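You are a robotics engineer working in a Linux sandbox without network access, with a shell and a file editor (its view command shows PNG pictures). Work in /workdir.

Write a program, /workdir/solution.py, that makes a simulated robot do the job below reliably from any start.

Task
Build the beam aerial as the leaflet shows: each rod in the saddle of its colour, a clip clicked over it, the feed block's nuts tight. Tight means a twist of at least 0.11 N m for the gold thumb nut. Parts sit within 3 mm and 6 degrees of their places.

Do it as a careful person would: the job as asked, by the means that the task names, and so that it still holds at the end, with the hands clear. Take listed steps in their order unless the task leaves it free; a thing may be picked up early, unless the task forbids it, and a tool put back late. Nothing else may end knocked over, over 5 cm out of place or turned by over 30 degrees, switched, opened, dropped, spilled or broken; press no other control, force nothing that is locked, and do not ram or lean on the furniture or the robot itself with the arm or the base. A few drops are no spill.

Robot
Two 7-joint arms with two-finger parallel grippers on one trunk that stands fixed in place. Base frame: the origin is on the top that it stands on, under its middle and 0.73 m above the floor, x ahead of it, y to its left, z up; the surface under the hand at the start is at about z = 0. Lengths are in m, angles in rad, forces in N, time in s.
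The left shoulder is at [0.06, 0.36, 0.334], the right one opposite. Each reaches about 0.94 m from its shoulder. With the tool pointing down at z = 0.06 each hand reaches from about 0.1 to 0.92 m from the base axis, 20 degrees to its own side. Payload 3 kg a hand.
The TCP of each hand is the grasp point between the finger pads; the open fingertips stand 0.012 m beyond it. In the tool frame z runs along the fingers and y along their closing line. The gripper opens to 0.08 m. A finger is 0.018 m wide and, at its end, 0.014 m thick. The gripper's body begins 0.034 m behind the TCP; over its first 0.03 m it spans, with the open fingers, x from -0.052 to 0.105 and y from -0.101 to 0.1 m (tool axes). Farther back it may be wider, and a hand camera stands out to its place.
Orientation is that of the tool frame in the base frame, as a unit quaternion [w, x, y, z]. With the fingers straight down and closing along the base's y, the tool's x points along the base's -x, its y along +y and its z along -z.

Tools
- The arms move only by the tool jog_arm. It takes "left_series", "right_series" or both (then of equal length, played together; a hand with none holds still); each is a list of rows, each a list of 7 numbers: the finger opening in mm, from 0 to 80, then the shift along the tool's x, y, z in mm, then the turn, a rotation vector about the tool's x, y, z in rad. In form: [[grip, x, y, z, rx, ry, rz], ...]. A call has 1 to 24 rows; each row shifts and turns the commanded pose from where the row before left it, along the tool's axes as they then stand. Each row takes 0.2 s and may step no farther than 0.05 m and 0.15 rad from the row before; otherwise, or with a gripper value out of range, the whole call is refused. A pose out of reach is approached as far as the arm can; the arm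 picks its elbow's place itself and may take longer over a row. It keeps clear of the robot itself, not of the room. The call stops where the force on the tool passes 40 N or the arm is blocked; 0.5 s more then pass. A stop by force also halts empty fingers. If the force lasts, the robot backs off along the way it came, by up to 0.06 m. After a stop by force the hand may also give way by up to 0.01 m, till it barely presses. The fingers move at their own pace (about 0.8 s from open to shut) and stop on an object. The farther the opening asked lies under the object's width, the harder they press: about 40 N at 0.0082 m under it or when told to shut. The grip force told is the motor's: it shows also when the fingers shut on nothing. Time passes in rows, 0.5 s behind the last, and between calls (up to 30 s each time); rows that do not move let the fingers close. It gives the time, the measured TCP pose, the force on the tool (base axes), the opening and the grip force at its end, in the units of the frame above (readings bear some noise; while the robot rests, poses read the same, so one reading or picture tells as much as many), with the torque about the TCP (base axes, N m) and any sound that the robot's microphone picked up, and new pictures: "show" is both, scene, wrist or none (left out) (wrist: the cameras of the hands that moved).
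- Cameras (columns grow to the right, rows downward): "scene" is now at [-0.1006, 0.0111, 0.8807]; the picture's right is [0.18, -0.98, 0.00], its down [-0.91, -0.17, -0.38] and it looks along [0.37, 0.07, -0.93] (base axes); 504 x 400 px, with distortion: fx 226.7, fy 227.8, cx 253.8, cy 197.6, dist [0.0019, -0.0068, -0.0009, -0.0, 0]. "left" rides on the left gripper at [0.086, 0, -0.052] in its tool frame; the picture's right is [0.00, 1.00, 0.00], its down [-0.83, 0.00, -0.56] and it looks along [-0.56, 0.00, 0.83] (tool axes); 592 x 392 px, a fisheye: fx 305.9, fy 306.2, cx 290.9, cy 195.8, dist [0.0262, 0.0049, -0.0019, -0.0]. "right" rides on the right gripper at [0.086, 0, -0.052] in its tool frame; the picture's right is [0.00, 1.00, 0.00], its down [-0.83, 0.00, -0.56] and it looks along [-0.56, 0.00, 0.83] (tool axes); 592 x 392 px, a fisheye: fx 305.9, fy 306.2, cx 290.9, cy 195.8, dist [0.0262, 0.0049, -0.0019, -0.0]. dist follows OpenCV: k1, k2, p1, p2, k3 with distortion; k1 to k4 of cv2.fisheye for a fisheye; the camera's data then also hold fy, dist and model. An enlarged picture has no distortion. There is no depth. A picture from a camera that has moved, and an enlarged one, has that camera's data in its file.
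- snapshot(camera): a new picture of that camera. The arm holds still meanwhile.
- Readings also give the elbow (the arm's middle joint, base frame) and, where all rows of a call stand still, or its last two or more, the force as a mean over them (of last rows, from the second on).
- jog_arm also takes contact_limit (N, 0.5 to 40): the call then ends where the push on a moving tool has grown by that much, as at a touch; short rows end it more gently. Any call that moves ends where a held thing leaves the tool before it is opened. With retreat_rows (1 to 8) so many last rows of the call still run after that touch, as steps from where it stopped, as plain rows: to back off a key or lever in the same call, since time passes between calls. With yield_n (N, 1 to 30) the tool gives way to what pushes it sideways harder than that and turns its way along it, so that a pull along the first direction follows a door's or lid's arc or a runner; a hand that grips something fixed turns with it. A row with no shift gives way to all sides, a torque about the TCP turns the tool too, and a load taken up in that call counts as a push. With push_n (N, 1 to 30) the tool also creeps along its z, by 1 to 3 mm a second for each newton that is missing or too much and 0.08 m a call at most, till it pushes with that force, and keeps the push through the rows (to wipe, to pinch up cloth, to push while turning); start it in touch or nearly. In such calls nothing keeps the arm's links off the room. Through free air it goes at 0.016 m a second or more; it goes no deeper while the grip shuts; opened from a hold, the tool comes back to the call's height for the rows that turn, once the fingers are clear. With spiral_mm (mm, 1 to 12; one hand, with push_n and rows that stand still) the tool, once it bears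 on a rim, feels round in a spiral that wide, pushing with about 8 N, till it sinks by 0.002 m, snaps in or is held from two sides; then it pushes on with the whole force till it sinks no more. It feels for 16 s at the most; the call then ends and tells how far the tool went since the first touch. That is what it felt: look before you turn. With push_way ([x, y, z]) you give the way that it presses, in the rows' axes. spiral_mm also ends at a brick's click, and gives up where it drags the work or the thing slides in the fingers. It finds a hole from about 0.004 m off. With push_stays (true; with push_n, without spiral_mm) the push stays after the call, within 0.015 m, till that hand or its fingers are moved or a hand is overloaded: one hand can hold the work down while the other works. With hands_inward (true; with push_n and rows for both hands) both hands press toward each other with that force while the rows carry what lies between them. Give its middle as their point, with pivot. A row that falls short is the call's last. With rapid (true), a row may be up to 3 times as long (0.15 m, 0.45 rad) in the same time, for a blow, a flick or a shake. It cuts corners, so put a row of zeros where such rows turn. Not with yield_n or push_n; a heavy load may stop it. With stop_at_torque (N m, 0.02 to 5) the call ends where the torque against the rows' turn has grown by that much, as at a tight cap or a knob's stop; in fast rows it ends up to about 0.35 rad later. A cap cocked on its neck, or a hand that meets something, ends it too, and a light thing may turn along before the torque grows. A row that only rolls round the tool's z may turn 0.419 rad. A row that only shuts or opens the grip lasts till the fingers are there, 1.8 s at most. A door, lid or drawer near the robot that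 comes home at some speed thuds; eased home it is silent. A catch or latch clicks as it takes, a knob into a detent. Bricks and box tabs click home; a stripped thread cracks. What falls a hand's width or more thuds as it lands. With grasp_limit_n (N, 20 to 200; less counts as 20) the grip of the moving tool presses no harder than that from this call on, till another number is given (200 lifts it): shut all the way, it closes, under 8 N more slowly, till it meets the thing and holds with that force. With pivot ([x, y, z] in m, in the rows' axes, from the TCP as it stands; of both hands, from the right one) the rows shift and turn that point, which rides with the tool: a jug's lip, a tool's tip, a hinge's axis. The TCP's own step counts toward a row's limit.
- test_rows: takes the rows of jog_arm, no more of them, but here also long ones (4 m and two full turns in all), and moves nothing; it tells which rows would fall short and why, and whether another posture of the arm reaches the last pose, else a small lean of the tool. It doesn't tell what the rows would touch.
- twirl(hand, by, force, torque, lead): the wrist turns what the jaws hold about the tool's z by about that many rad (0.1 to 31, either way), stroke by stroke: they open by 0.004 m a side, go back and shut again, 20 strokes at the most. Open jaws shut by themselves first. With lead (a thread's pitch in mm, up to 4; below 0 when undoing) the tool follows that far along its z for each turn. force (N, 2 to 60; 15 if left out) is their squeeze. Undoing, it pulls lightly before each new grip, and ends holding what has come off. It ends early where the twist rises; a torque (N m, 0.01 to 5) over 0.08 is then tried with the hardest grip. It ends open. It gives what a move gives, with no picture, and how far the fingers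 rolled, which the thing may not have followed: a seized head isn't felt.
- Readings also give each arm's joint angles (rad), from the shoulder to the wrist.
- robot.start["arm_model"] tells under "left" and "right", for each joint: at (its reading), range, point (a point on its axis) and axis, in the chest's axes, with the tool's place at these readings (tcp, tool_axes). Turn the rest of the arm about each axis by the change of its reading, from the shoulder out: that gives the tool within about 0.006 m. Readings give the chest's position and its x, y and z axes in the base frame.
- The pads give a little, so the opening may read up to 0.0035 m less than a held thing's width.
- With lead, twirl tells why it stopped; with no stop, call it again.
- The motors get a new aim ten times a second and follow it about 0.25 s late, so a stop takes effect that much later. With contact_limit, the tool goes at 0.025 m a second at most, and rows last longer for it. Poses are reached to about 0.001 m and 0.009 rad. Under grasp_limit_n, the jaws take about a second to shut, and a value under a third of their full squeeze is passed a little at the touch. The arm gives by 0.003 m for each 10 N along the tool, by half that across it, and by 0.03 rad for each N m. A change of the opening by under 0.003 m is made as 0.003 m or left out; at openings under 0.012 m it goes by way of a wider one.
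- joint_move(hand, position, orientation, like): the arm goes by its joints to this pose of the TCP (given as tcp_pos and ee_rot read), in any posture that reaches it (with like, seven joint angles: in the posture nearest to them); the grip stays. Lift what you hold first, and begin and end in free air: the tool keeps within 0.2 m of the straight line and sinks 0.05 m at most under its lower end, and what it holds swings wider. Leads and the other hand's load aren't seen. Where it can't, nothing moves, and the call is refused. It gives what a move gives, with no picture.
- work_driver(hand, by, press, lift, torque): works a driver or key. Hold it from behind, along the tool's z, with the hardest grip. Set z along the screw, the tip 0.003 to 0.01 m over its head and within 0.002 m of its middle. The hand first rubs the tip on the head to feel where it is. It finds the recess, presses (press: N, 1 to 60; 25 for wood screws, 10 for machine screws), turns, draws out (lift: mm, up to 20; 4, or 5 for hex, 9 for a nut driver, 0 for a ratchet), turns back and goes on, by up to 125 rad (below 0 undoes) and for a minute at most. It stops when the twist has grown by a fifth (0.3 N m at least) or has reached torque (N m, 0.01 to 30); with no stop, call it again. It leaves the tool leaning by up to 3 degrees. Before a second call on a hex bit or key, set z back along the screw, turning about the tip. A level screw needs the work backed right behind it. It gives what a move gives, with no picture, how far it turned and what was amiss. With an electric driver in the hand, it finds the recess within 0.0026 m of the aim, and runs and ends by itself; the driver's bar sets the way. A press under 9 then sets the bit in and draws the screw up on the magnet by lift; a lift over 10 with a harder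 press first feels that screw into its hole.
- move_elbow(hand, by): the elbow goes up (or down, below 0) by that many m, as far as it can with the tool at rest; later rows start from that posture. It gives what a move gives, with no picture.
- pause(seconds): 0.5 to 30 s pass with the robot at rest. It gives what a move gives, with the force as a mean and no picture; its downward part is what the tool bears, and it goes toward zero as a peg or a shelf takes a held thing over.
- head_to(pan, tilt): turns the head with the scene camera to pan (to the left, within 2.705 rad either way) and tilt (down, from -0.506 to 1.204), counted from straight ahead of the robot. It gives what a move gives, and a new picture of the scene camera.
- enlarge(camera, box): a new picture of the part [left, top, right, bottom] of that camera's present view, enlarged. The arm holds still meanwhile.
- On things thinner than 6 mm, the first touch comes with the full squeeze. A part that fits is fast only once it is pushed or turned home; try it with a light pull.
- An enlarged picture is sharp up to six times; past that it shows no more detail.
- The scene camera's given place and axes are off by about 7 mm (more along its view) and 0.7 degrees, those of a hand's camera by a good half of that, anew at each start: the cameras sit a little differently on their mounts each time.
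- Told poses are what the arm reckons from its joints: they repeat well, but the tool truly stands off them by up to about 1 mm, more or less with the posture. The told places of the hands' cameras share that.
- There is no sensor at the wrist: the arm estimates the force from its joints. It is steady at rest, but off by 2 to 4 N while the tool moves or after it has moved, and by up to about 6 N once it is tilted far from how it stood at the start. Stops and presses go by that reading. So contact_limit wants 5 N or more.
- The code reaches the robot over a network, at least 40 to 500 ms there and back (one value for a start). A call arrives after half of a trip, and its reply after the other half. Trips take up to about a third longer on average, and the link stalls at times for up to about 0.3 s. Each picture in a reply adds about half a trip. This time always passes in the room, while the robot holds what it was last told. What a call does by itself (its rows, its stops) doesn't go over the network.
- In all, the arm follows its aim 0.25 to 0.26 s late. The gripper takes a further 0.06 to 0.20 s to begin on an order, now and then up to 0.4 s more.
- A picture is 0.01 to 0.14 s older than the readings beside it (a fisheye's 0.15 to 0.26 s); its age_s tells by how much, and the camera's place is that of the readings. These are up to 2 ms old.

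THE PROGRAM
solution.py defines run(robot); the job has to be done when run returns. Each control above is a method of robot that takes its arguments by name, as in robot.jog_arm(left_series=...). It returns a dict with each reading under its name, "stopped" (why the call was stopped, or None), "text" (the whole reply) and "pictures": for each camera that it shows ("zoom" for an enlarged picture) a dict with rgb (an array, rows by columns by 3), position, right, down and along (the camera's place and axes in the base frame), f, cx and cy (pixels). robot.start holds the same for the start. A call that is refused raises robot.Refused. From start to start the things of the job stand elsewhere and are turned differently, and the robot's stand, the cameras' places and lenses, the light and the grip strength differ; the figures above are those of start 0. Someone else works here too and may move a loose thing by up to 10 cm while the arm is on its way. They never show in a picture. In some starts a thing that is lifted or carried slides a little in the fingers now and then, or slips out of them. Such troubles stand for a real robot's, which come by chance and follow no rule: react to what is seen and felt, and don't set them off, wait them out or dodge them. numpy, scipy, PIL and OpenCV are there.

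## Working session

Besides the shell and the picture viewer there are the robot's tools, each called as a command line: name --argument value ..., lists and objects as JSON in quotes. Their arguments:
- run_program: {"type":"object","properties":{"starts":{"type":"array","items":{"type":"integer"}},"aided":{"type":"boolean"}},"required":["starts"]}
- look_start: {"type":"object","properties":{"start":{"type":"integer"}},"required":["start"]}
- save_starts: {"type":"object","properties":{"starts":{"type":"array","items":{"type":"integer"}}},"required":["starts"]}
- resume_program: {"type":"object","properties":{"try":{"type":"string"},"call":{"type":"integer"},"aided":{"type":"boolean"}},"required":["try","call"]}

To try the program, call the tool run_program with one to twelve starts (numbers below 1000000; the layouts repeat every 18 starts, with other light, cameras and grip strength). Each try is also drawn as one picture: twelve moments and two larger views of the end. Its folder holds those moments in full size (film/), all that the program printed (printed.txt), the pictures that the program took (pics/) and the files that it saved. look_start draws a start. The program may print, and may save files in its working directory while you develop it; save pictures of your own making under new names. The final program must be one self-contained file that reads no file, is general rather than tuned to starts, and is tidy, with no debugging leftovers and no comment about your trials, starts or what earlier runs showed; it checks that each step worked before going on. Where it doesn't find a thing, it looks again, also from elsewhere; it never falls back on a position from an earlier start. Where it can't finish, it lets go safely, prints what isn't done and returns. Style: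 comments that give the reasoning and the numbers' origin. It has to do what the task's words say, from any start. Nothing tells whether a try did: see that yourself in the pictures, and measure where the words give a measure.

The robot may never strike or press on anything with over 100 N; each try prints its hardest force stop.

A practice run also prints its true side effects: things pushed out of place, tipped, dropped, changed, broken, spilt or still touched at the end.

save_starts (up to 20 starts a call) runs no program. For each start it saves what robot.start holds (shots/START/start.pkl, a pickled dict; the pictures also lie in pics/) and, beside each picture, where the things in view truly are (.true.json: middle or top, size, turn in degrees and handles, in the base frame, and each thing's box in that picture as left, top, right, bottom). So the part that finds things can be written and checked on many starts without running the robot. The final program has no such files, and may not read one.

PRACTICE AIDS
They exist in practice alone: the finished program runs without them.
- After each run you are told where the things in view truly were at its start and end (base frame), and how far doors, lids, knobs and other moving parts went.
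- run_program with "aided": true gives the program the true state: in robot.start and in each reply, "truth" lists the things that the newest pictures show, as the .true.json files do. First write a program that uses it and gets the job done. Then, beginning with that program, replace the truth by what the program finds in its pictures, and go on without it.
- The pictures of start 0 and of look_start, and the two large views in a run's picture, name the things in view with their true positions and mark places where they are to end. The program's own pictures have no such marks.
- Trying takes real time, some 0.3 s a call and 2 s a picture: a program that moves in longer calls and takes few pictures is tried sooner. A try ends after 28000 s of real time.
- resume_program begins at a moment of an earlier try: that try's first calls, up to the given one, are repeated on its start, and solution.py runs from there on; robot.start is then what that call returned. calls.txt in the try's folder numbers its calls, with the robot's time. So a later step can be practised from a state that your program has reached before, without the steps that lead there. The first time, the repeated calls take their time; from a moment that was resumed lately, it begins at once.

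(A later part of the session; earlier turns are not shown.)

run_program --starts '[3000,3001,3002,3003,3004,3005,3006,3007,3008,3009,3010,3011]'

```text
start 3000: the program ran to its end; ended at 1462 s after 657 calls; force stops 0; side effects: none; picture: runs/039_start3000/film.png
truly, at the start (base frame, m): red aerial rod middle [0.141, 0.133, 0.007], turned 152.0 degrees; orange aerial rod middle [0.248, -0.447, 0.007], turned -14.0 degrees; yellow aerial rod middle [0.226, -0.007, 0.007], turned 4.0 degrees; green aerial rod middle [0.363, 0.297, 0.007], turned 90.0 degrees; blue aerial rod middle [0.453, -0.363, 0.007], turned 45.0 degrees; purple aerial rod middle [0.333, 0.217, 0.007], turned -110.0 degrees; black feed block middle [0.405, 0.053, 0.007], turned 151.0 degrees; white saddle clip middle [0.435, -0.085, 0.008], turned -8.0 degrees; white saddle clip middle [0.143, -0.111, 0.008], turned -177.0 degrees; white saddle clip middle [0.235, -0.21, 0.008], turned -122.0 degrees; white saddle clip middle [0.383, -0.1, 0.008], turned 154.0 degrees; white saddle clip middle [0.241, -0.131, 0.008], turned 110.0 degrees; white saddle clip middle [0.239, -0.297, 0.008], turned 177.0 degrees; gold thumb nut middle [0.457, -0.276, 0.007], turned 109.0 degrees; aerial leaflet middle [0.616, 0.008, 0.133], turned -91.0 degrees; tape measure middle [0.64, -0.51, 0.033], turned -120.0 degrees
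truly, at the end (base frame, m): red aerial rod middle [0.33, 0.185, 0.061], turned 90.0 degrees; orange aerial rod middle [0.33, 0.025, 0.061], turned 90.0 degrees; yellow aerial rod middle [0.33, -0.042, 0.061], turned 90.0 degrees; green aerial rod middle [0.33, -0.109, 0.061], turned 90.0 degrees; blue aerial rod middle [0.33, -0.176, 0.061], turned 91.0 degrees; purple aerial rod middle [0.33, -0.243, 0.061], turned -90.0 degrees; black feed block middle [0.33, 0.104, 0.059], turned -90.0 degrees; white saddle clip middle [0.33, 0.025, 0.062], turned 90.0 degrees; white saddle clip middle [0.33, -0.243, 0.062], turned 90.0 degrees; white saddle clip middle [0.33, 0.185, 0.062], turned -90.0 degrees; white saddle clip middle [0.33, -0.042, 0.062], turned 90.0 degrees; white saddle clip middle [0.33, -0.176, 0.062], turned 90.0 degrees; white saddle clip middle [0.33, -0.109, 0.062], turned 90.0 degrees; gold thumb nut middle [0.33, 0.127, 0.072], turned -49.0 degrees; gold thumb nut middle [0.33, 0.083, 0.072], turned 174.0 degrees

start 3001: the program ran to its end; ended at 1423 s after 542 calls; force stops 0; side effects: none; picture: runs/039_start3001/film.png
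truly, at the start (base frame, m): red aerial rod middle [0.537, 0.372, 0.007], turned -140.0 degrees; orange aerial rod middle [0.144, -0.111, 0.007], turned 40.0 degrees; yellow aerial rod middle [0.22, -0.215, 0.007], turned 154.0 degrees; green aerial rod middle [0.512, 0.522, 0.007], turned -131.0 degrees; blue aerial rod middle [0.022, 0.156, 0.007], turned -37.0 degrees; purple aerial rod middle [0.536, 0.153, 0.007], turned -164.0 degrees; black feed block middle [0.337, -0.022, 0.007], turned -44.0 degrees; white saddle clip middle [0.675, 0.376, 0.008], turned -35.0 degrees; white saddle clip middle [0.31, 0.177, 0.008], turned 63.0 degrees; white saddle clip middle [0.446, 0.147, 0.008], turned -44.0 degrees; white saddle clip middle [0.359, 0.201, 0.008], turned -120.0 degrees; white saddle clip middle [0.039, -0.136, 0.008], turned 3.0 degrees; white saddle clip middle [0.242, -0.101, 0.008], turned 145.0 degrees; gold thumb nut middle [0.165, 0.233, 0.007], turned 13.0 degrees; gold thumb nut middle [0.453, -0.034, 0.007], turned -30.0 degrees; aerial leaflet middle [0.563, -0.111, 0.133], turned -135.0 degrees
truly, at the end (base frame, m): red aerial rod middle [0.506, 0.251, 0.061], turned -135.0 degrees; orange aerial rod middle [0.392, 0.138, 0.061], turned 45.0 degrees; yellow aerial rod middle [0.345, 0.091, 0.061], turned -135.0 degrees; green aerial rod middle [0.298, 0.043, 0.061], turned -135.0 degrees; blue aerial rod middle [0.25, -0.004, 0.061], turned -135.0 degrees; purple aerial rod middle [0.203, -0.052, 0.061], turned -135.0 degrees; black feed block middle [0.45, 0.195, 0.059], turned 45.0 degrees; white saddle clip middle [0.506, 0.251, 0.062], turned -135.0 degrees; white saddle clip middle [0.298, 0.043, 0.062], turned 45.0 degrees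; white saddle clip middle [0.345, 0.09, 0.062], turned -135.0 degrees; white saddle clip middle [0.392, 0.138, 0.062], turned 44.0 degrees; white saddle clip middle [0.203, -0.052, 0.062], turned 45.0 degrees; white saddle clip middle [0.25, -0.004, 0.062], turned 45.0 degrees; gold thumb nut middle [0.433, 0.179, 0.072], turned -36.0 degrees; gold thumb nut middle [0.465, 0.21, 0.072], turned -66.0 degrees

start 3002: the program ran to its end; ended at 1176 s after 532 calls; force stops 0; side effects: none; picture: runs/039_start3002/film.png
truly, at the start (base frame, m): red aerial rod middle [0.365, 0.233, 0.007], turned -87.0 degrees; orange aerial rod middle [0.257, -0.454, 0.007], turned 84.0 degrees; yellow aerial rod middle [0.533, -0.449, 0.007], turned 61.0 degrees; green aerial rod middle [0.354, 0.381, 0.007], turned -21.0 degrees; blue aerial rod middle [0.26, -0.113, 0.007], turned 39.0 degrees; purple aerial rod middle [0.248, 0.118, 0.007], turned 36.0 degrees; black feed block middle [0.45, 0.101, 0.007], turned -150.0 degrees; white saddle clip middle [0.481, -0.116, 0.008], turned -105.0 degrees; white saddle clip middle [0.335, 0.177, 0.008], turned -60.0 degrees; white saddle clip middle [0.188, -0.262, 0.008], turned 161.0 degrees; white saddle clip middle [0.195, -0.314, 0.008], turned 153.0 degrees; white saddle clip middle [0.341, -0.053, 0.008], turned 9.0 degrees; white saddle clip middle [0.3, -0.236, 0.008], turned -179.0 degrees; gold thumb nut middle [0.443, -0.336, 0.007], turned -119.0 degrees; gold thumb nut middle [0.513, -0.198, 0.007], turned -150.0 degrees; aerial leaflet middle [0.646, -0.056, 0.133], turned -92.0 degrees
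truly, at the end (base frame, m): red aerial rod middle [0.38, 0.135, 0.061], turned -90.0 degrees; orange aerial rod middle [0.38, -0.025, 0.061], turned 90.0 degrees; yellow aerial rod middle [0.38, -0.092, 0.061], turned 90.0 degrees; green aerial rod middle [0.38, -0.159, 0.061], turned -90.0 degrees; blue aerial rod middle [0.38, -0.226, 0.061], turned 90.0 degrees; purple aerial rod middle [0.38, -0.293, 0.061], turned -90.0 degrees; black feed block middle [0.38, 0.054, 0.059], turned -90.0 degrees; white saddle clip middle [0.38, -0.226, 0.062], turned -90.0 degrees; white saddle clip middle [0.38, -0.293, 0.062], turned -90.0 degrees; white saddle clip middle [0.38, -0.025, 0.062], turned -90.0 degrees; white saddle clip middle [0.38, -0.092, 0.062], turned -90.0 degrees; white saddle clip middle [0.38, -0.159, 0.062], turned 90.0 degrees; white saddle clip middle [0.38, 0.135, 0.062], turned 90.0 degrees; gold thumb nut middle [0.38, 0.033, 0.072], turned -46.0 degrees; gold thumb nut middle [0.38, 0.077, 0.072], turned -180.0 degrees

start 3003: the program ran to its end; ended at 1152 s after 507 calls; force stops 0; side effects: none; picture: runs/039_start3003/film.png
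truly, at the start (base frame, m): red aerial rod middle [0.415, 0.122, 0.007], turned 1.0 degrees; orange aerial rod middle [0.317, -0.367, 0.007], turned -180.0 degrees; yellow aerial rod middle [0.441, -0.276, 0.007], turned -179.0 degrees; green aerial rod middle [0.351, 0.357, 0.007], turned 130.0 degrees; purple aerial rod middle [0.317, 0.146, 0.007], turned -71.0 degrees; black feed block middle [0.46, -0.096, 0.007], turned 26.0 degrees; white saddle clip middle [0.333, -0.198, 0.008], turned 177.0 degrees; white saddle clip middle [0.13, 0.012, 0.008], turned 29.0 degrees; white saddle clip middle [0.494, 0.049, 0.008], turned -116.0 degrees; white saddle clip middle [0.359, -0.479, 0.008], turned 106.0 degrees; white saddle clip middle [0.297, -0.054, 0.008], turned 109.0 degrees; white saddle clip middle [0.265, -0.423, 0.008], turned 25.0 degrees; gold thumb nut middle [0.513, -0.48, 0.007], turned 12.0 degrees; gold thumb nut middle [0.592, -0.573, 0.007], turned 31.0 degrees; aerial leaflet middle [0.677, -0.18, 0.133], turned -90.0 degrees; masking tape middle [0.68, 0.32, 0.013], turned -90.0 degrees
truly, at the end (base frame, m): red aerial rod middle [0.38, 0.035, 0.061], turned -90.0 degrees; orange aerial rod middle [0.38, -0.125, 0.061], turned 90.0 degrees; yellow aerial rod middle [0.38, -0.192, 0.061], turned -90.0 degrees; green aerial rod middle [0.38, -0.259, 0.061], turned 90.0 degrees; blue aerial rod middle [0.38, -0.326, 0.061], turned 90.0 degrees; purple aerial rod middle [0.38, -0.393, 0.061], turned 90.0 degrees; black feed block middle [0.38, -0.045, 0.059], turned 90.0 degrees; white saddle clip middle [0.38, -0.192, 0.062], turned 90.0 degrees; white saddle clip middle [0.38, -0.125, 0.062], turned -90.0 degrees; white saddle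 clip middle [0.38, -0.393, 0.062], turned -90.0 degrees; white saddle clip middle [0.38, -0.326, 0.062], turned 91.0 degrees; white saddle clip middle [0.38, 0.035, 0.062], turned 90.0 degrees; white saddle clip middle [0.38, -0.259, 0.062], turned -90.0 degrees; gold thumb nut middle [0.38, -0.023, 0.072], turned 18.0 degrees; gold thumb nut middle [0.38, -0.067, 0.072], turned 135.0 degrees

start 3004: the program ran to its end; ended at 1268 s after 548 calls; force stops 0; side effects: none; picture: runs/039_start3004/film.png
truly, at the start (base frame, m): red aerial rod middle [0.469, 0.399, 0.007], turned 60.0 degrees; orange aerial rod middle [0.214, -0.422, 0.007], turned -170.0 degrees; yellow aerial rod middle [0.477, -0.378, 0.007], turned -173.0 degrees; green aerial rod middle [0.414, 0.038, 0.007], turned 126.0 degrees; blue aerial rod middle [0.388, -0.349, 0.007], turned -136.0 degrees; purple aerial rod middle [0.469, 0.218, 0.007], turned 146.0 degrees; black feed block middle [0.362, -0.14, 0.007], turned -99.0 degrees; white saddle clip middle [0.303, 0.232, 0.008], turned 5.0 degrees; white saddle clip middle [0.226, 0.211, 0.008], turned 73.0 degrees; white saddle clip middle [0.035, -0.195, 0.008], turned -56.0 degrees; white saddle clip middle [0.187, 0.152, 0.008], turned 135.0 degrees; white saddle clip middle [0.249, -0.122, 0.008], turned 91.0 degrees; white saddle clip middle [0.405, -0.468, 0.008], turned 59.0 degrees; gold thumb nut middle [0.481, -0.169, 0.007], turned 92.0 degrees; aerial leaflet middle [0.627, -0.08, 0.133], turned -90.0 degrees; tape measure middle [0.64, -0.56, 0.033], turned -120.0 degrees
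truly, at the end (base frame, m): red aerial rod middle [0.33, 0.135, 0.061], turned 90.0 degrees; orange aerial rod middle [0.33, -0.025, 0.061], turned -90.0 degrees; yellow aerial rod middle [0.33, -0.091, 0.061], turned -90.0 degrees; green aerial rod middle [0.33, -0.159, 0.061], turned 90.0 degrees; blue aerial rod middle [0.331, -0.226, 0.061], turned -90.0 degrees; purple aerial rod middle [0.33, -0.293, 0.061], turned 91.0 degrees; black feed block middle [0.33, 0.055, 0.059], turned -90.0 degrees; white saddle clip middle [0.33, -0.293, 0.062], turned -90.0 degrees; white saddle clip middle [0.33, -0.226, 0.062], turned 90.0 degrees; white saddle clip middle [0.33, -0.159, 0.062], turned -90.0 degrees; white saddle clip middle [0.33, -0.092, 0.062], turned -90.0 degrees; white saddle clip middle [0.33, -0.025, 0.062], turned 90.0 degrees; white saddle clip middle [0.33, 0.135, 0.062], turned 90.0 degrees; gold thumb nut middle [0.33, 0.077, 0.072], turned 101.0 degrees

start 3005: the program ran to its end; ended at 1358 s after 551 calls; force stops 1, the hardest at 40 N; side effects: none; picture: runs/039_start3005/film.png
truly, at the start (base frame, m): red aerial rod middle [0.419, -0.044, 0.007], turned 7.0 degrees; orange aerial rod middle [0.457, -0.215, 0.007], turned 142.0 degrees; yellow aerial rod middle [0.258, -0.512, 0.007], turned -55.0 degrees; green aerial rod middle [0.551, 0.252, 0.007], turned -163.0 degrees; blue aerial rod middle [0.502, -0.386, 0.007], turned -13.0 degrees; purple aerial rod middle [0.19, 0.252, 0.007], turned 110.0 degrees; black feed block middle [0.525, -0.05, 0.007], turned 0.0 degrees; white saddle clip middle [0.285, -0.209, 0.008], turned -145.0 degrees; white saddle clip middle [0.309, -0.397, 0.008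], turned -22.0 degrees; white saddle clip middle [0.191, -0.239, 0.008], turned 16.0 degrees; white saddle clip middle [0.278, -0.063, 0.008], turned 101.0 degrees; white saddle clip middle [0.324, -0.086, 0.008], turned -110.0 degrees; gold thumb nut middle [0.447, -0.372, 0.007], turned 34.0 degrees; gold thumb nut middle [0.579, -0.435, 0.007], turned -171.0 degrees; tape measure middle [0.69, -0.56, 0.033], turned -120.0 degrees; aerial leaflet middle [0.677, -0.08, 0.133], turned -90.0 degrees
truly, at the end (base frame, m): red aerial rod middle [0.38, 0.135, 0.061], turned -90.0 degrees; orange aerial rod middle [0.38, -0.025, 0.061], turned -90.0 degrees; yellow aerial rod middle [0.38, -0.092, 0.061], turned -88.0 degrees; green aerial rod middle [0.38, -0.159, 0.061], turned 89.0 degrees; blue aerial rod middle [0.38, -0.226, 0.061], turned 90.0 degrees; purple aerial rod middle [0.38, -0.293, 0.061], turned 90.0 degrees; black feed block middle [0.38, 0.054, 0.059], turned 90.0 degrees; white saddle clip middle [0.38, 0.135, 0.062], turned -90.0 degrees; white saddle clip middle [0.38, -0.226, 0.062], turned -90.0 degrees; white saddle clip middle [0.38, -0.159, 0.062], turned -90.0 degrees; white saddle clip middle [0.38, -0.092, 0.062], turned -90.0 degrees; white saddle clip middle [0.38, -0.293, 0.062], turned -90.0 degrees; white saddle clip middle [0.38, -0.025, 0.062], turned -90.0 degrees; gold thumb nut middle [0.38, 0.077, 0.072], turned 9.0 degrees

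start 3006: the program ran to its end; ended at 1397 s after 540 calls; force stops 0; side effects: none; picture: runs/039_start3006/film.png
truly, at the start (base frame, m): red aerial rod middle [0.312, 0.351, 0.007], turned 81.0 degrees; orange aerial rod middle [0.364, -0.305, 0.007], turned -81.0 degrees; yellow aerial rod middle [0.112, -0.225, 0.007], turned 120.0 degrees; green aerial rod middle [0.412, 0.515, 0.007], turned -46.0 degrees; blue aerial rod middle [0.201, -0.074, 0.007], turned 104.0 degrees; purple aerial rod middle [0.336, 0.187, 0.007], turned -174.0 degrees; black feed block middle [0.436, 0.117, 0.007], turned -23.0 degrees; white saddle clip middle [0.452, 0.313, 0.008], turned -174.0 degrees; white saddle clip middle [0.355, -0.02, 0.008], turned -165.0 degrees; white saddle clip middle [0.227, 0.126, 0.008], turned -116.0 degrees; white saddle clip middle [0.504, -0.056, 0.008], turned -102.0 degrees; white saddle clip middle [0.265, -0.014, 0.008], turned -164.0 degrees; gold thumb nut middle [0.347, -0.065, 0.007], turned 148.0 degrees; gold thumb nut middle [0.246, 0.064, 0.007], turned 4.0 degrees; aerial leaflet middle [0.648, 0.03, 0.133], turned -92.0 degrees; masking tape middle [0.68, 0.52, 0.013], turned -90.0 degrees
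truly, at the end (base frame, m): red aerial rod middle [0.38, 0.235, 0.061], turned 90.0 degrees; orange aerial rod middle [0.38, 0.075, 0.061], turned -90.0 degrees; yellow aerial rod middle [0.38, 0.008, 0.061], turned -89.0 degrees; green aerial rod middle [0.38, -0.059, 0.061], turned -90.0 degrees; blue aerial rod middle [0.38, -0.126, 0.061], turned 90.0 degrees; purple aerial rod middle [0.38, -0.193, 0.061], turned -90.0 degrees; black feed block middle [0.38, 0.156, 0.059], turned 90.0 degrees; white saddle clip middle [0.38, 0.235, 0.062], turned 90.0 degrees; white saddle clip middle [0.38, 0.008, 0.062], turned -90.0 degrees; white saddle clip middle [0.38, -0.193, 0.062], turned 90.0 degrees; white saddle clip middle [0.38, -0.126, 0.062], turned -90.0 degrees; white saddle clip middle [0.38, 0.075, 0.062], turned -90.0 degrees; white saddle clip middle [0.38, -0.059, 0.062], turned -90.0 degrees

start 3007: the program ran to its end; ended at 1412 s after 594 calls; force stops 0; side effects: none; picture: runs/039_start3007/film.png
truly, at the start (base frame, m): red aerial rod middle [0.403, 0.484, 0.007], turned 82.0 degrees; orange aerial rod middle [0.34, -0.334, 0.007], turned 91.0 degrees; yellow aerial rod middle [0.213, -0.208, 0.007], turned 89.0 degrees; green aerial rod middle [0.309, 0.418, 0.007], turned 82.0 degrees; blue aerial rod middle [0.45, -0.224, 0.007], turned -23.0 degrees; purple aerial rod middle [0.183, 0.291, 0.007], turned -93.0 degrees; black feed block middle [0.469, 0.134, 0.007], turned -4.0 degrees; white saddle clip middle [0.241, -0.27, 0.008], turned 60.0 degrees; white saddle clip middle [0.085, 0.136, 0.008], turned 121.0 degrees; white saddle clip middle [0.367, 0.164, 0.008], turned -25.0 degrees; white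 saddle clip middle [0.42, -0.002, 0.008], turned 99.0 degrees; white saddle clip middle [0.209, -0.005, 0.008], turned 125.0 degrees; white saddle clip middle [0.306, -0.282, 0.008], turned 55.0 degrees; gold thumb nut middle [0.434, -0.062, 0.007], turned -151.0 degrees; gold thumb nut middle [0.272, 0.039, 0.007], turned -31.0 degrees; aerial leaflet middle [0.623, 0.003, 0.133], turned -91.0 degrees
truly, at the end (base frame, m): red aerial rod middle [0.33, 0.235, 0.061], turned 90.0 degrees; orange aerial rod middle [0.33, 0.075, 0.061], turned 90.0 degrees; yellow aerial rod middle [0.33, 0.008, 0.061], turned 90.0 degrees; green aerial rod middle [0.33, -0.059, 0.061], turned 90.0 degrees; blue aerial rod middle [0.33, -0.126, 0.061], turned -90.0 degrees; purple aerial rod middle [0.33, -0.193, 0.061], turned 90.0 degrees; black feed block middle [0.33, 0.155, 0.059], turned 90.0 degrees; white saddle clip middle [0.33, -0.059, 0.062], turned 90.0 degrees; white saddle clip middle [0.33, -0.126, 0.062], turned -90.0 degrees; white saddle clip middle [0.33, -0.193, 0.062], turned -90.0 degrees; white saddle clip middle [0.33, 0.075, 0.062], turned 90.0 degrees; white saddle clip middle [0.33, 0.008, 0.062], turned -90.0 degrees; white saddle clip middle [0.33, 0.235, 0.062], turned 90.0 degrees; gold thumb nut middle [0.33, 0.133, 0.072], turned -178.0 degrees; gold thumb nut middle [0.33, 0.177, 0.072], turned -38.0 degrees

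start 3008: the program ran to its end; ended at 1543 s after 596 calls; force stops 0; side effects: aerial clip0 on the floor; picture: runs/039_start3008/film.png
truly, at the start (base frame, m): red aerial rod middle [0.288, 0.298, 0.007], turned -80.0 degrees; orange aerial rod middle [0.448, -0.408, 0.007], turned -87.0 degrees; yellow aerial rod middle [0.347, -0.406, 0.007], turned 179.0 degrees; green aerial rod middle [0.215, 0.023, 0.007], turned 95.0 degrees; blue aerial rod middle [0.321, -0.189, 0.007], turned -159.0 degrees; purple aerial rod middle [0.293, 0.18, 0.007], turned -137.0 degrees; black feed block middle [0.464, 0.053, 0.007], turned -91.0 degrees; white saddle clip middle [0.421, -0.118, 0.008], turned -111.0 degrees; white saddle clip middle [0.135, -0.259, 0.008], turned -124.0 degrees; white saddle clip middle [0.208, -0.385, 0.008], turned -176.0 degrees; white saddle clip middle [0.53, -0.308, 0.008], turned 10.0 degrees; white saddle clip middle [0.273, -0.29, 0.008], turned -102.0 degrees; gold thumb nut middle [0.343, -0.557, 0.007], turned -8.0 degrees; aerial leaflet middle [0.667, -0.076, 0.133], turned -92.0 degrees; tape measure middle [0.69, -0.56, 0.033], turned -120.0 degrees; masking tape middle [0.68, 0.42, 0.013], turned -90.0 degrees
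truly, at the end (base frame, m): red aerial rod middle [0.38, 0.135, 0.061], turned -90.0 degrees; orange aerial rod middle [0.38, -0.025, 0.061], turned -90.0 degrees; yellow aerial rod middle [0.38, -0.092, 0.061], turned -90.0 degrees; green aerial rod middle [0.38, -0.159, 0.061], turned 90.0 degrees; blue aerial rod middle [0.38, -0.226, 0.061], turned -90.0 degrees; purple aerial rod middle [0.38, -0.293, 0.061], turned 90.0 degrees; black feed block middle [0.381, 0.055, 0.059], turned -90.0 degrees; white saddle clip middle [0.38, -0.159, 0.062], turned 90.0 degrees; white saddle clip middle [0.38, -0.025, 0.062], turned 90.0 degrees; white saddle clip middle [0.38, -0.226, 0.062], turned -90.0 degrees; white saddle clip middle [0.38, 0.135, 0.062], turned 90.0 degrees; white saddle clip middle [0.38, -0.092, 0.062], turned -90.0 degrees; gold thumb nut middle [0.38, 0.077, 0.072], turned -66.0 degrees; gold thumb nut middle [0.38, 0.033, 0.072], turned 27.0 degrees
Stopped: the clip on the purple rod can't be built in

start 3009: the program ran to its end; ended at 1225 s after 530 calls; force stops 0; side effects: none; picture: runs/039_start3009/film.png
truly, at the start (base frame, m): red aerial rod middle [0.268, -0.103, 0.007], turned 13.0 degrees; orange aerial rod middle [0.393, -0.511, 0.007], turned -91.0 degrees; yellow aerial rod middle [0.246, -0.624, 0.007], turned 16.0 degrees; green aerial rod middle [0.473, 0.323, 0.007], turned -170.0 degrees; blue aerial rod middle [0.265, -0.246, 0.007], turned 92.0 degrees; purple aerial rod middle [0.526, 0.164, 0.007], turned 175.0 degrees; black feed block middle [0.425, -0.056, 0.007], turned 5.0 degrees; white saddle clip middle [0.347, -0.077, 0.008], turned 30.0 degrees; white saddle clip middle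 [0.31, 0.109, 0.008], turned 156.0 degrees; white saddle clip middle [0.416, 0.089, 0.008], turned -153.0 degrees; white saddle clip middle [0.273, 0.046, 0.008], turned 133.0 degrees; white saddle clip middle [0.323, -0.153, 0.008], turned 90.0 degrees; gold thumb nut middle [0.396, -0.46, 0.007], turned 16.0 degrees; gold thumb nut middle [0.225, -0.3, 0.007], turned 106.0 degrees; aerial leaflet middle [0.667, -0.231, 0.133], turned -89.0 degrees; masking tape middle [0.68, 0.32, 0.013], turned -90.0 degrees
truly, at the end (base frame, m): red aerial rod middle [0.38, 0.035, 0.061], turned 90.0 degrees; orange aerial rod middle [0.38, -0.125, 0.061], turned -90.0 degrees; yellow aerial rod middle [0.38, -0.192, 0.061], turned 90.0 degrees; green aerial rod middle [0.38, -0.259, 0.061], turned 90.0 degrees; blue aerial rod middle [0.38, -0.326, 0.061], turned -90.0 degrees; purple aerial rod middle [0.38, -0.393, 0.061], turned 90.0 degrees; black feed block middle [0.38, -0.044, 0.059], turned -90.0 degrees; white saddle clip middle [0.38, -0.259, 0.062], turned -90.0 degrees; white saddle clip middle [0.38, -0.192, 0.062], turned 90.0 degrees; white saddle clip middle [0.38, -0.326, 0.062], turned -90.0 degrees; white saddle clip middle [0.38, 0.035, 0.062], turned -90.0 degrees; white saddle clip middle [0.38, -0.393, 0.062], turned -90.0 degrees; white saddle clip middle [0.38, -0.125, 0.062], turned 90.0 degrees; gold thumb nut middle [0.38, -0.023, 0.072], turned 92.0 degrees; gold thumb nut middle [0.38, -0.067, 0.072], turned 100.0 degrees

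start 3010: the program ran to its end; ended at 1294 s after 537 calls; force stops 0; side effects: none; picture: runs/039_start3010/film.png
truly, at the start (base frame, m): red aerial rod middle [0.37, 0.4, 0.007], turned -71.0 degrees; orange aerial rod middle [0.116, -0.134, 0.007], turned -6.0 degrees; yellow aerial rod middle [0.208, -0.194, 0.007], turned 151.0 degrees; green aerial rod middle [0.179, 0.187, 0.007], turned -80.0 degrees; blue aerial rod middle [0.276, -0.338, 0.007], turned -62.0 degrees; purple aerial rod middle [0.306, 0.223, 0.007], turned -27.0 degrees; black feed block middle [0.439, -0.058, 0.007], turned 166.0 degrees; white saddle clip middle [0.513, 0.075, 0.008], turned -85.0 degrees; white saddle clip middle [0.226, -0.025, 0.008], turned 146.0 degrees; white saddle clip middle [0.396, 0.312, 0.008], turned 115.0 degrees; white saddle clip middle [0.344, 0.074, 0.008], turned 28.0 degrees; white saddle clip middle [0.236, 0.036, 0.008], turned 132.0 degrees; white saddle clip middle [0.367, -0.253, 0.008], turned -177.0 degrees; gold thumb nut middle [0.312, -0.035, 0.007], turned -111.0 degrees; aerial leaflet middle [0.677, 0.02, 0.133], turned -90.0 degrees; masking tape middle [0.68, 0.52, 0.013], turned -90.0 degrees
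truly, at the end (base frame, m): red aerial rod middle [0.38, 0.235, 0.061], turned -90.0 degrees; orange aerial rod middle [0.38, 0.075, 0.061], turned 90.0 degrees; yellow aerial rod middle [0.38, 0.008, 0.061], turned 90.0 degrees; green aerial rod middle [0.38, -0.059, 0.061], turned -90.0 degrees; blue aerial rod middle [0.38, -0.126, 0.061], turned -90.0 degrees; purple aerial rod middle [0.38, -0.193, 0.061], turned -90.0 degrees; black feed block middle [0.38, 0.156, 0.059], turned 90.0 degrees; white saddle clip middle [0.38, 0.075, 0.062], turned 90.0 degrees; white saddle clip middle [0.38, -0.059, 0.062], turned 90.0 degrees; white saddle clip middle [0.38, -0.193, 0.062], turned 90.0 degrees; white saddle clip middle [0.38, 0.235, 0.062], turned -90.0 degrees; white saddle clip middle [0.38, 0.008, 0.062], turned 90.0 degrees; white saddle clip middle [0.38, -0.126, 0.062], turned -90.0 degrees; gold thumb nut middle [0.38, 0.177, 0.072], turned -132.0 degrees

start 3011: the program ran to its end; ended at 1217 s after 500 calls; force stops 0; side effects: none; picture: runs/039_start3011/film.png
truly, at the start (base frame, m): red aerial rod middle [0.496, 0.278, 0.007], turned -148.0 degrees; orange aerial rod middle [0.452, -0.437, 0.007], turned -62.0 degrees; yellow aerial rod middle [0.381, -0.566, 0.007], turned -121.0 degrees; green aerial rod middle [0.329, 0.302, 0.007], turned 45.0 degrees; purple aerial rod middle [0.292, 0.093, 0.007], turned 167.0 degrees; black feed block middle [0.438, -0.069, 0.007], turned -2.0 degrees; white saddle clip middle [0.138, 0.058, 0.008], turned -74.0 degrees; white saddle clip middle [0.121, -0.129, 0.008], turned 134.0 degrees; white saddle clip middle [0.253, -0.323, 0.008], turned 70.0 degrees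; white saddle clip middle [0.535, -0.075, 0.008], turned 139.0 degrees; white saddle clip middle [0.449, -0.221, 0.008], turned 0.0 degrees; white saddle clip middle [0.288, -0.263, 0.008], turned -120.0 degrees; gold thumb nut middle [0.319, -0.057, 0.007], turned 6.0 degrees; gold thumb nut middle [0.179, -0.076, 0.007], turned 7.0 degrees; aerial leaflet middle [0.677, -0.08, 0.133], turned -90.0 degrees; masking tape middle [0.68, 0.42, 0.013], turned -90.0 degrees
truly, at the end (base frame, m): red aerial rod middle [0.38, 0.135, 0.061], turned -90.0 degrees; orange aerial rod middle [0.38, -0.024, 0.061], turned -90.0 degrees; yellow aerial rod middle [0.38, -0.091, 0.061], turned -90.0 degrees; green aerial rod middle [0.38, -0.159, 0.061], turned 90.0 degrees; blue aerial rod middle [0.381, -0.226, 0.061], turned -90.0 degrees; purple aerial rod middle [0.38, -0.293, 0.061], turned 90.0 degrees; black feed block middle [0.38, 0.055, 0.059], turned -90.0 degrees; white saddle clip middle [0.38, -0.293, 0.062], turned 90.0 degrees; white saddle clip middle [0.38, -0.226, 0.062], turned -90.0 degrees; white saddle clip middle [0.38, -0.025, 0.062], turned 90.0 degrees; white saddle clip middle [0.38, -0.159, 0.062], turned 90.0 degrees; white saddle clip middle [0.38, -0.092, 0.062], turned -90.0 degrees; white saddle clip middle [0.38, 0.135, 0.062], turned -90.0 degrees; gold thumb nut middle [0.38, 0.077, 0.072], turned -14.0 degrees; gold thumb nut middle [0.38, 0.033, 0.072], turned 15.0 degrees
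```

```bash
cd /workdir; cat > tmp/sb.sh <<'EOF'
#!/bin/sh
cd /workdir; for d in runs/$1_*; do echo "== $d"; grep -v "^\[[0-9]* [0-9]*s\]  \|MOVE\|examine\|grasp\|set down\|found\|doubt\|BUILT\|aloft\|final\|memory" $d/out.txt | cut -c1-120 | head -${2:-14} | tr '\n' ';'; echo; done
EOF
chmod +x tmp/sb.sh; tmp/sb.sh 039; grep -n "heard\|thud" runs/039_start3008/out.txt | grep -v snap | cut -c1-200
```

```text
== runs/039_start3000
[188 670s] red rod: the jaws didn't shut on the part as they should;[189 670s] red rod: the red part isn't where it was seen;[252 768s] orange rod: the part slipped out of the fingers;[305 876s] orange rod: neither hand can get at the part;[310 899s] orange rod: the orange part isn't where it was seen;[314 908s] orange rod: the orange part isn't where it was seen;[657 1461s] The aerial is built.;
== runs/039_start3001
[63 142s] feed block: seen from close by, the part lies too awkwardly;[217 765s] blue rod: no way for the right arm;[542 1418s] The aerial is built.;
== runs/039_start3002
[124 370s] thumb nut 2: the jaws didn't shut on the part as they should;[125 370s] thumb nut 2: the nut part isn't where it was seen;[532 1175s] The aerial is built.;
== runs/039_start3003
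[107 349s] thumb nut 2: the jaws didn't shut on the part as they should;[108 349s] thumb nut 2: the nut part isn't where it was seen;[507 1151s] The aerial is built.;
== runs/039_start3004
[548 1266s] The aerial is built.;
== runs/039_start3005
[190 695s] yellow rod: the jaws didn't shut on the part as they should;[191 695s] yellow rod: the yellow part isn't where it was seen;[551 1355s] The aerial is built.;
== runs/039_start3006
[209 781s] yellow rod: the jaws didn't shut on the part as they should;[210 781s] yellow rod: the yellow part isn't where it was seen;[540 1393s] The aerial is built.;
== runs/039_start3007
[250 786s] clip on the red rod: the part slipped out of the fingers;[300 870s] clip on the orange rod: the part slipped out of the fingers;[516 1280s] raked True 0.005 None 14 clip [ 0.6912 -0.3494  0.008 ] [ 0.5888 -0.2749  0.008 ];[594 1409s] The aerial is built.;
== runs/039_start3008
[282 873s] clip on the red rod: the part slipped out of the fingers;[508 1341s] clip on the blue rod: the part slipped out of the fingers;[564 1444s] clip on the purple rod: neither hand can get at the part;[588 1493s] clip on the purple rod: neither hand can get at the part;[589 1493s] clip on the purple rod: neither hand can get at the part;[590 1493s] clip on the purple rod: neither hand can get at the part;[591 1493s] clip on the purple rod: neither hand can get at the part;[592 1493s] clip on the purple rod: neither hand can get at the part;[593 1493s] clip on the purple rod: neither hand can get at the part;[593 1493s] Stopped: the clip on the purple rod can't be built in Traceback (most recent call last):;  File "solution.py", line 2679, in run;    stage();    ~~~~~^^;  File "solution.py", line 2670, in assemble;
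== runs/039_start3009
[530 1223s] The aerial is built.;
== runs/039_start3010
[537 1291s] The aerial is built.;
== runs/039_start3011
[500 1214s] The aerial is built.;
173:[282 873s]    . joint_move heard: thud | stopped (left hand): the held thing left the tool; the commanded pose is now the measured one
291:[508 1341s]    . jog_arm heard: thud | stopped in row 4 (right hand): the held thing left the tool; the commanded pose is now the measured one
```

```bash
cd /workdir; grep -v aloft runs/039_start3008/out.txt | awk -F'[][ ]' '$2>=268 && $2<=330' | cut -c1-190; echo ......; grep -v aloft runs/039_start3008/out.txt | awk -F'[][ ]' '$2>=498 && $2<=593' | cut -c1-190 | head -50
```

```text
[269 846s]   boom 0.65 [-0.0309 -0.0651  0.0456] 0.008368459129301032
[269 846s]   in place purple 0.74 [-0.0629 -0.1241  0.042 ] 0.4
[269 846s] BUILT purple rod
[269 846s] MOVE clip left [0.4911 0.3084 0.0103] 1.17 [0.4911 0.3084 0.008 ] [ 0.2714 -0.7163 -0.6428]
[275 858s] examine clip left 0.73 (array([-1.9842,  6.6238, -0.    ]), array([0., 1., 0.])) 0.54
[275 858s] MOVE clip left [0.4911 0.3084 0.0103] 0.36 [0.4891 0.315  0.0079] [ 0.2702 -0.7168 -0.6428]
[279 866s] grasp clip 0.0266 0.027200000000000002 [-0.357   0.1243  0.3   ]
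[282 873s]    . joint_move heard: thud | stopped (left hand): the held thing left the tool; the commanded pose is now the measured one
[282 873s] clip on the red rod: the part slipped out of the fingers
[283 873s]    . snapshot taken
[284 873s] doubt clip 0.32 [0.6368 0.572  0.0103]
[287 885s]    . snapshot taken
[288 885s] doubt clip 0.19 [0.6757 0.5566 0.0103]
[291 893s]    . snapshot taken
[303 902s] doubt clip 0.3 [ 0.6945 -0.5598  0.008 ]
[304 902s] doubt clip 0.29 [ 0.6941 -0.5592  0.008 ]
[307 923s]    . snapshot taken
[307 923s] found clip 0.67 [0.5834 0.0069 0.0136] [-1.  0.  0.]
[307 923s] MOVE clip right [ 0.6111 -0.4716  0.0103] 0.78 [ 0.5327 -0.3073  0.008 ] [-0.1474  0.7517 -0.6428]
[313 937s] examine clip right 0.73 (array([-1.4298, -0.848 ,  0.    ]), array([0., 1., 0.])) 0.95
[313 937s] MOVE clip right [ 0.6111 -0.4716  0.0103] -0.01 [ 0.5312 -0.3082  0.008 ] [-0.1338  0.7543 -0.6428]
[317 944s] grasp clip 0.0266 0.027200000000000113 [-0.0005  0.0694  0.1   ]
[323 955s]    . jog_arm stopped in row 4 (right hand): the force on the tool changed by as much as was asked; the commanded pose now lies on the row's line, as far along as the tool got
[323 955s] set down [ 0.3912  0.448  -0.273 ]
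[325 958s] MOVE clip right seat 0.22 [ 0.6111 -0.4716  0.0103] [ 0. -0. -1.]
[328 962s] examine clip right 0.78 (array([ 0.2564,  4.1956, -0.    ]), array([0., 0., 1.])) 0.85
[328 962s] MOVE clip right seat -0.18 [ 0.6114 -0.4674  0.0103] [ 0. -0. -1.]
......
[499 1318s] examine clip right 0.8 (array([-0.3551,  0.4026,  0.    ]), array([0., 1., 0.])) 0.93
[499 1318s] MOVE clip right [ 0.4911 -0.4716  0.008 ] 1.95 [ 0.2088 -0.3849  0.008 ] [-0.726   0.169  -0.6666]
[501 1324s] examine clip right 0.78 (array([-0.044 , -0.3321,  0.    ]), array([0., 1., 0.])) 0.94
[501 1324s] MOVE clip right [ 0.4911 -0.4716  0.008 ] 1.84 [ 0.2088 -0.3852  0.008 ] [-0.7266  0.1663 -0.6666]
[505 1334s] grasp clip 0.0198 0.0206 [0.0523 0.1701 0.1051]
[508 1341s]    . jog_arm heard: thud | stopped in row 4 (right hand): the held thing left the tool; the commanded pose is now the measured one
[508 1341s] clip on the blue rod: the part slipped out of the fingers
[510 1342s]    . snapshot taken
[511 1342s] doubt clip 0.42 [ 0.4717 -0.4711  0.0136]
[513 1350s]    . snapshot taken
[513 1350s] found clip 0.52 [ 0.4752 -0.4685  0.0103] [ 0.  0. -1.]
[513 1350s] MOVE clip right [ 0.5211 -0.4716  0.008 ] 0.27 [ 0.4752 -0.4685  0.0103] [-0.285   0.711  -0.6428]
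[515 1354s] examine clip right 0.73 (array([ 0.6301, -0.8573,  0.    ]), array([ 0.,  0., -1.])) 0.91
[515 1354s] MOVE clip right [ 0.5211 -0.4716  0.008 ] -0.14 [ 0.4759 -0.4693  0.0103] [-0.2841  0.7114 -0.6428]
[519 1361s] grasp clip 0.0266 0.027200000000000002 [-0.1995 -0.395   0.3   ]
[522 1364s]    REFUSED joint_move it found no way there; nothing moved
[524 1368s]    REFUSED joint_move it found no way there; nothing moved
[525 1368s]    REFUSED joint_move it found no way there; nothing moved
[531 1380s]    . jog_arm stopped in row 5 (right hand): the force on the tool changed by as much as was asked; the commanded pose now lies on the row's line, as far along as the tool got
[531 1380s] set down [0.0652 0.3976 0.4157]
[533 1384s] MOVE clip right [ 0.5211 -0.4716  0.0103] 0.46 [ 0.5211 -0.4716  0.008 ] [-0.6018  0.474  -0.6428]
[536 1391s] examine clip right 0.69 (array([-0.9861,  2.8218,  0.    ]), array([0., 1., 0.])) 0.93
[536 1391s] MOVE clip right [ 0.5211 -0.4716  0.0103] -0.19 [ 0.5201 -0.4688  0.008 ] [-0.6033  0.4721 -0.6428]
[540 1398s] grasp clip 0.0266 0.027200000000000044 [-0.1171 -0.301   0.5   ]
[546 1411s]    . jog_arm stopped in row 4 (right hand): the force on the tool changed by as much as was asked; the commanded pose now lies on the row's line, as far along as the tool got
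[546 1411s] set down [0.1412 0.0418 0.727 ]
[548 1414s] MOVE clip right seat 0.6 [ 0.5211 -0.4716  0.0103] [ 0.2395 -0.0339 -0.9703]
[550 1419s] examine clip right 0.79 (array([-2.8964,  1.2839, -0.    ]), array([0., 0., 1.])) 0.85
[550 1419s] MOVE clip right seat 0.27 [ 0.5182 -0.4703  0.0103] [ 0. -0. -1.]
[554 1426s] grasp clip 0.0262 0.027 [-0.3367 -0.1005  0.4   ]
[558 1433s]   boom 0.63 [ 0.0423 -0.0365  0.1151] -0.05875694035059391
[558 1433s]   grip 0.92 [-0.4633  1.0025  0.0141] [0.1112 0.0267 0.0456] | slid 0.91 [-0.5362  1.0133  0.0707] [0.1374 0.0481 0.0287]
[558 1433s]   in place blue 0.87 [0.3363 0.3489 0.4503] 1.0
[559 1438s]    . jog_arm stopped in row 14 (right hand): the force on the tool changed by as much as was asked; the commanded pose now lies on the row's line, as far along as the tool got
[559 1438s]   lowered clip 0.2 [0.748  0.4779]
[560 1440s]    . jog_arm heard: snap
[564 1444s]   boom 0.69 [-0.0997  0.0263  0.0628] -0.017342807678174928
[564 1444s]   in place clip 0.82 [-0.0119 -0.0629 -0.0284] 0.5
[564 1444s] BUILT clip on the blue rod
[564 1444s] clip on the purple rod: neither hand can get at the part
[566 1451s]    . snapshot taken
[568 1455s]    . snapshot taken
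[569 1455s] doubt clip 0.18 [0.6769 0.4652 0.008 ]
[571 1462s]    . snapshot taken
[584 1473s] doubt clip 0.3 [ 0.6944 -0.5606  0.008 ]
[585 1473s] doubt clip 0.28 [ 0.6947 -0.5607  0.008 ]
[588 1493s]    . snapshot taken
[588 1493s] found clip 0.63 [0.5837 0.0148 0.0136] [-1.  0.  0.]
[588 1493s] clip on the purple rod: neither hand can get at the part
[589 1493s]    . snapshot taken
```

View /workdir/runs/039_start3008/film.png

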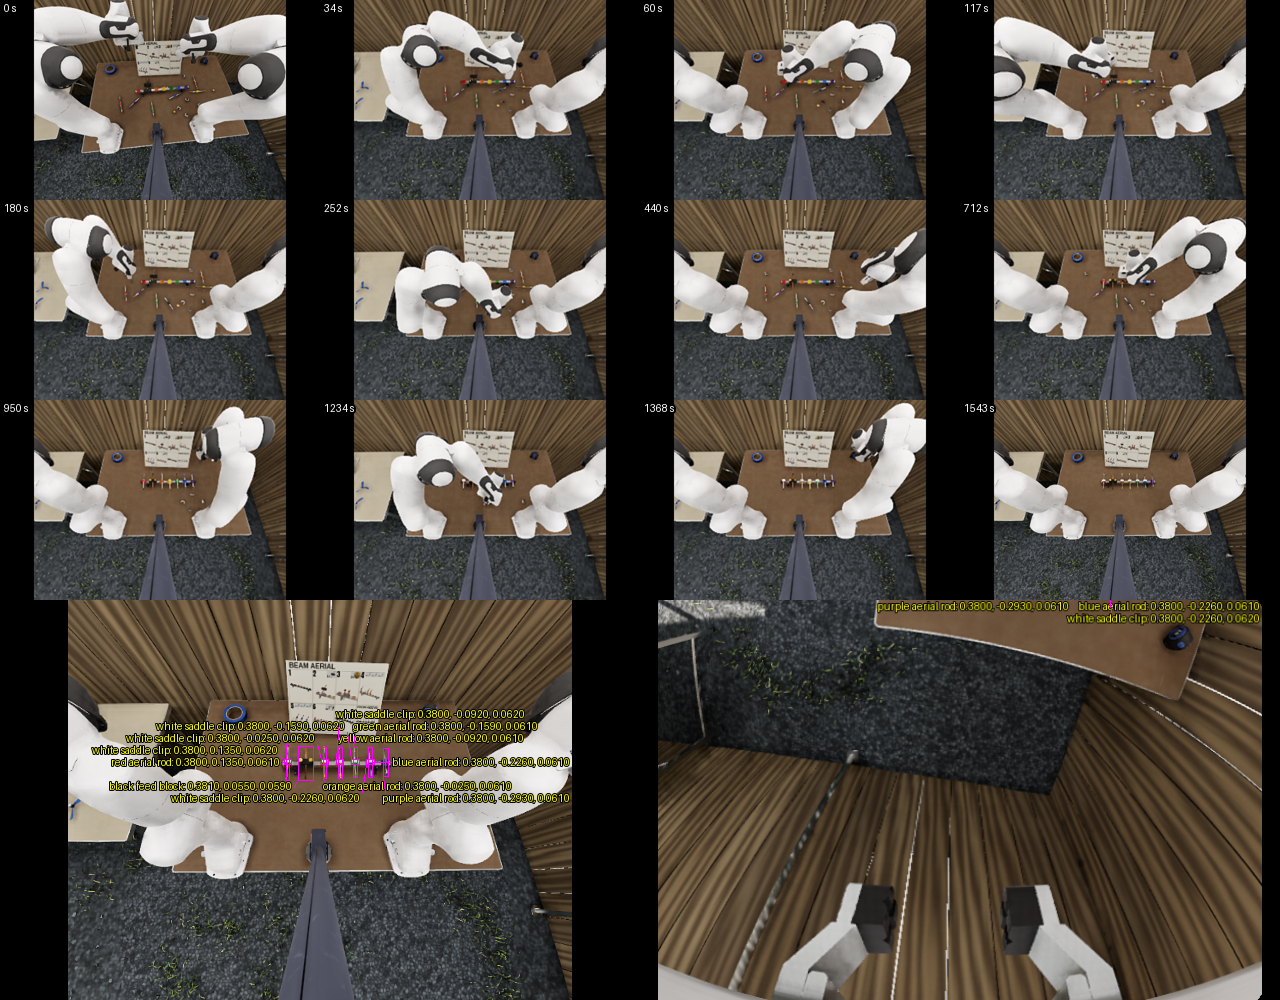

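```bash
cd /workdir/tmp; cat showlog.py; python3 showlog.py 039_start3008 274 284 2>&1 | cut -c1-330
```

```text
import sys; sys.path.insert(0,'/workdir/tmp')
from dev import *
L=log(sys.argv[1]); a,b=(int(sys.argv[2]),int(sys.argv[3])) if len(sys.argv)>3 else (0,10**6)
np.set_printoptions(precision=3)
for k,(name,kw,r) in enumerate(L):
    if not a<=k<=b: continue
    if name=='joint_move':
        h=kw['hand']; print(k,h,np.array(kw['position']),np.round(kw['like'],2),r if isinstance(r,str) else (np.round(r[h+'_joint angles'],2),r['stopped']))
    elif name=='start': print([np.round(r[h+'_joint angles'],2) for h in('left','right')],[r[h+'_tcp_pos'] for h in('left','right')])
    elif name=='jog_arm' and not isinstance(r,str):
        h='left' if 'left_series' in kw else 'right'; rows=np.array(kw[h+'_series'])
        print(k,h,'jog',len(rows),rows[-1,0].round(1),rows[:,1:].sum(0).round(2),{a:b for a,b in kw.items() if 'series' not in a},'->',r[h+'_tcp_pos'],'w',r[h+'_gripper_width'],'F',r[h+'_force'],np.round(r[h+'_joint angles'],2),(r['stopped'] or '')[:40])
    elif name not in('enlarge','snapshot'): print(k,name,kw)
274 left [0.482 0.333 0.13 ] [-0.47  0.11  0.29  2.62  1.39  0.84  0.55] (array([-0.47,  0.11,  0.3 ,  2.62,  1.38,  0.84,  0.55]), None)
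276 left jog 1 37.2 [0. 0. 0. 0. 0. 0.] {} -> [0.4814, 0.3327, 0.13] w 0.0371 F [0.5, 1.2, -0.6] [-0.47  0.11  0.3   2.62  1.39  0.84  0.55] 
277 left jog 5 37.2 [-78.29  -0.55  56.72  -0.     0.     0.  ] {} -> [0.4793, 0.3396, 0.0339] w 0.0371 F [-0.9, 0.7, 0.0] [-0.46  0.43  0.27  2.51  1.5   0.75  0.29] 
278 left jog 3 37.2 [-0.  0. 25.  0.  0.  0.] {'contact_limit': 8} -> [0.4863, 0.3218, 0.0178] w 0.0371 F [-1.0, 1.2, 0.0] [-0.44  0.5   0.29  2.47  1.56  0.72  0.25] 
279 left jog 1 0.0 [0. 0. 0. 0. 0. 0.] {} -> [0.4862, 0.3219, 0.0178] w 0.0266 F [-1.0, 1.1, 0.1] [-0.44  0.5   0.29  2.47  1.56  0.72  0.25] 
280 left jog 6 0.0 [ 88.1    0.   -73.92   0.     0.     0.  ] {} -> [0.4862, 0.3213, 0.1329] w 0.0266 F [-0.4, 1.1, -0.5] [-0.44  0.11  0.3   2.62  1.4   0.83  0.56] 
281 left [0.577 0.442 0.202] [ 0.84  0.11 -0.86  2.54  0.92  0.04  1.29] (array([ 0.8 ,  0.11, -0.82,  2.54,  0.94,  0.04,  1.26]), None)
282 left [0.486 0.302 0.135] [ 1.82  0.58 -1.37  2.75  0.34  0.17  1.07] (array([ 1.07,  0.21, -0.99,  2.58,  0.74,  0.14,  1.24]), 'stopped (left hand): the held thing left the tool; the commanded pose is now the measured one')
```

```bash
cd /workdir/tmp; cat pics.py; ls ../runs/039_start3008/pics | sed -n '1,3p'; ls ../runs/039_start3008/pics | wc -l; python3 pics.py /workdir/pics/a.png 039_start3008:283 039_start3008:284 039_start3008:307 039_start3008:588
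```

```text
import sys; sys.path.insert(0,'/workdir/tmp')
from dev import *
# usage: pics.py out.png RUN:k RUN:k ...   pictures of these log entries
ims=[]; R={}
for a in sys.argv[2:]:
    run,k=a.split(':'); k=int(k)
    r=R.setdefault(run,None) or Replay(run); R[run]=r
    for c,p in r.reply(k)['pictures'].items():
        im=p['rgb'][...,::-1].copy(); s=480/im.shape[0]; im=cv2.resize(im,None,fx=s,fy=s,interpolation=cv2.INTER_AREA)
        cv2.putText(im,a[-12:],(5,20),0,0.6,(0,255,255),2); ims.append(im)
W=1450; rows=[[]]
for im in ims:
    if sum(i.shape[1] for i in rows[-1])+im.shape[1]>W: rows.append([])
    rows[-1].append(im)
cv2.imwrite(sys.argv[1],np.vstack([np.hstack(r+[np.zeros((480,W-sum(i.shape[1] for i in r),3),np.uint8)]) for r in rows]))
000_left.json
000_left.png
000_right.json
262
```

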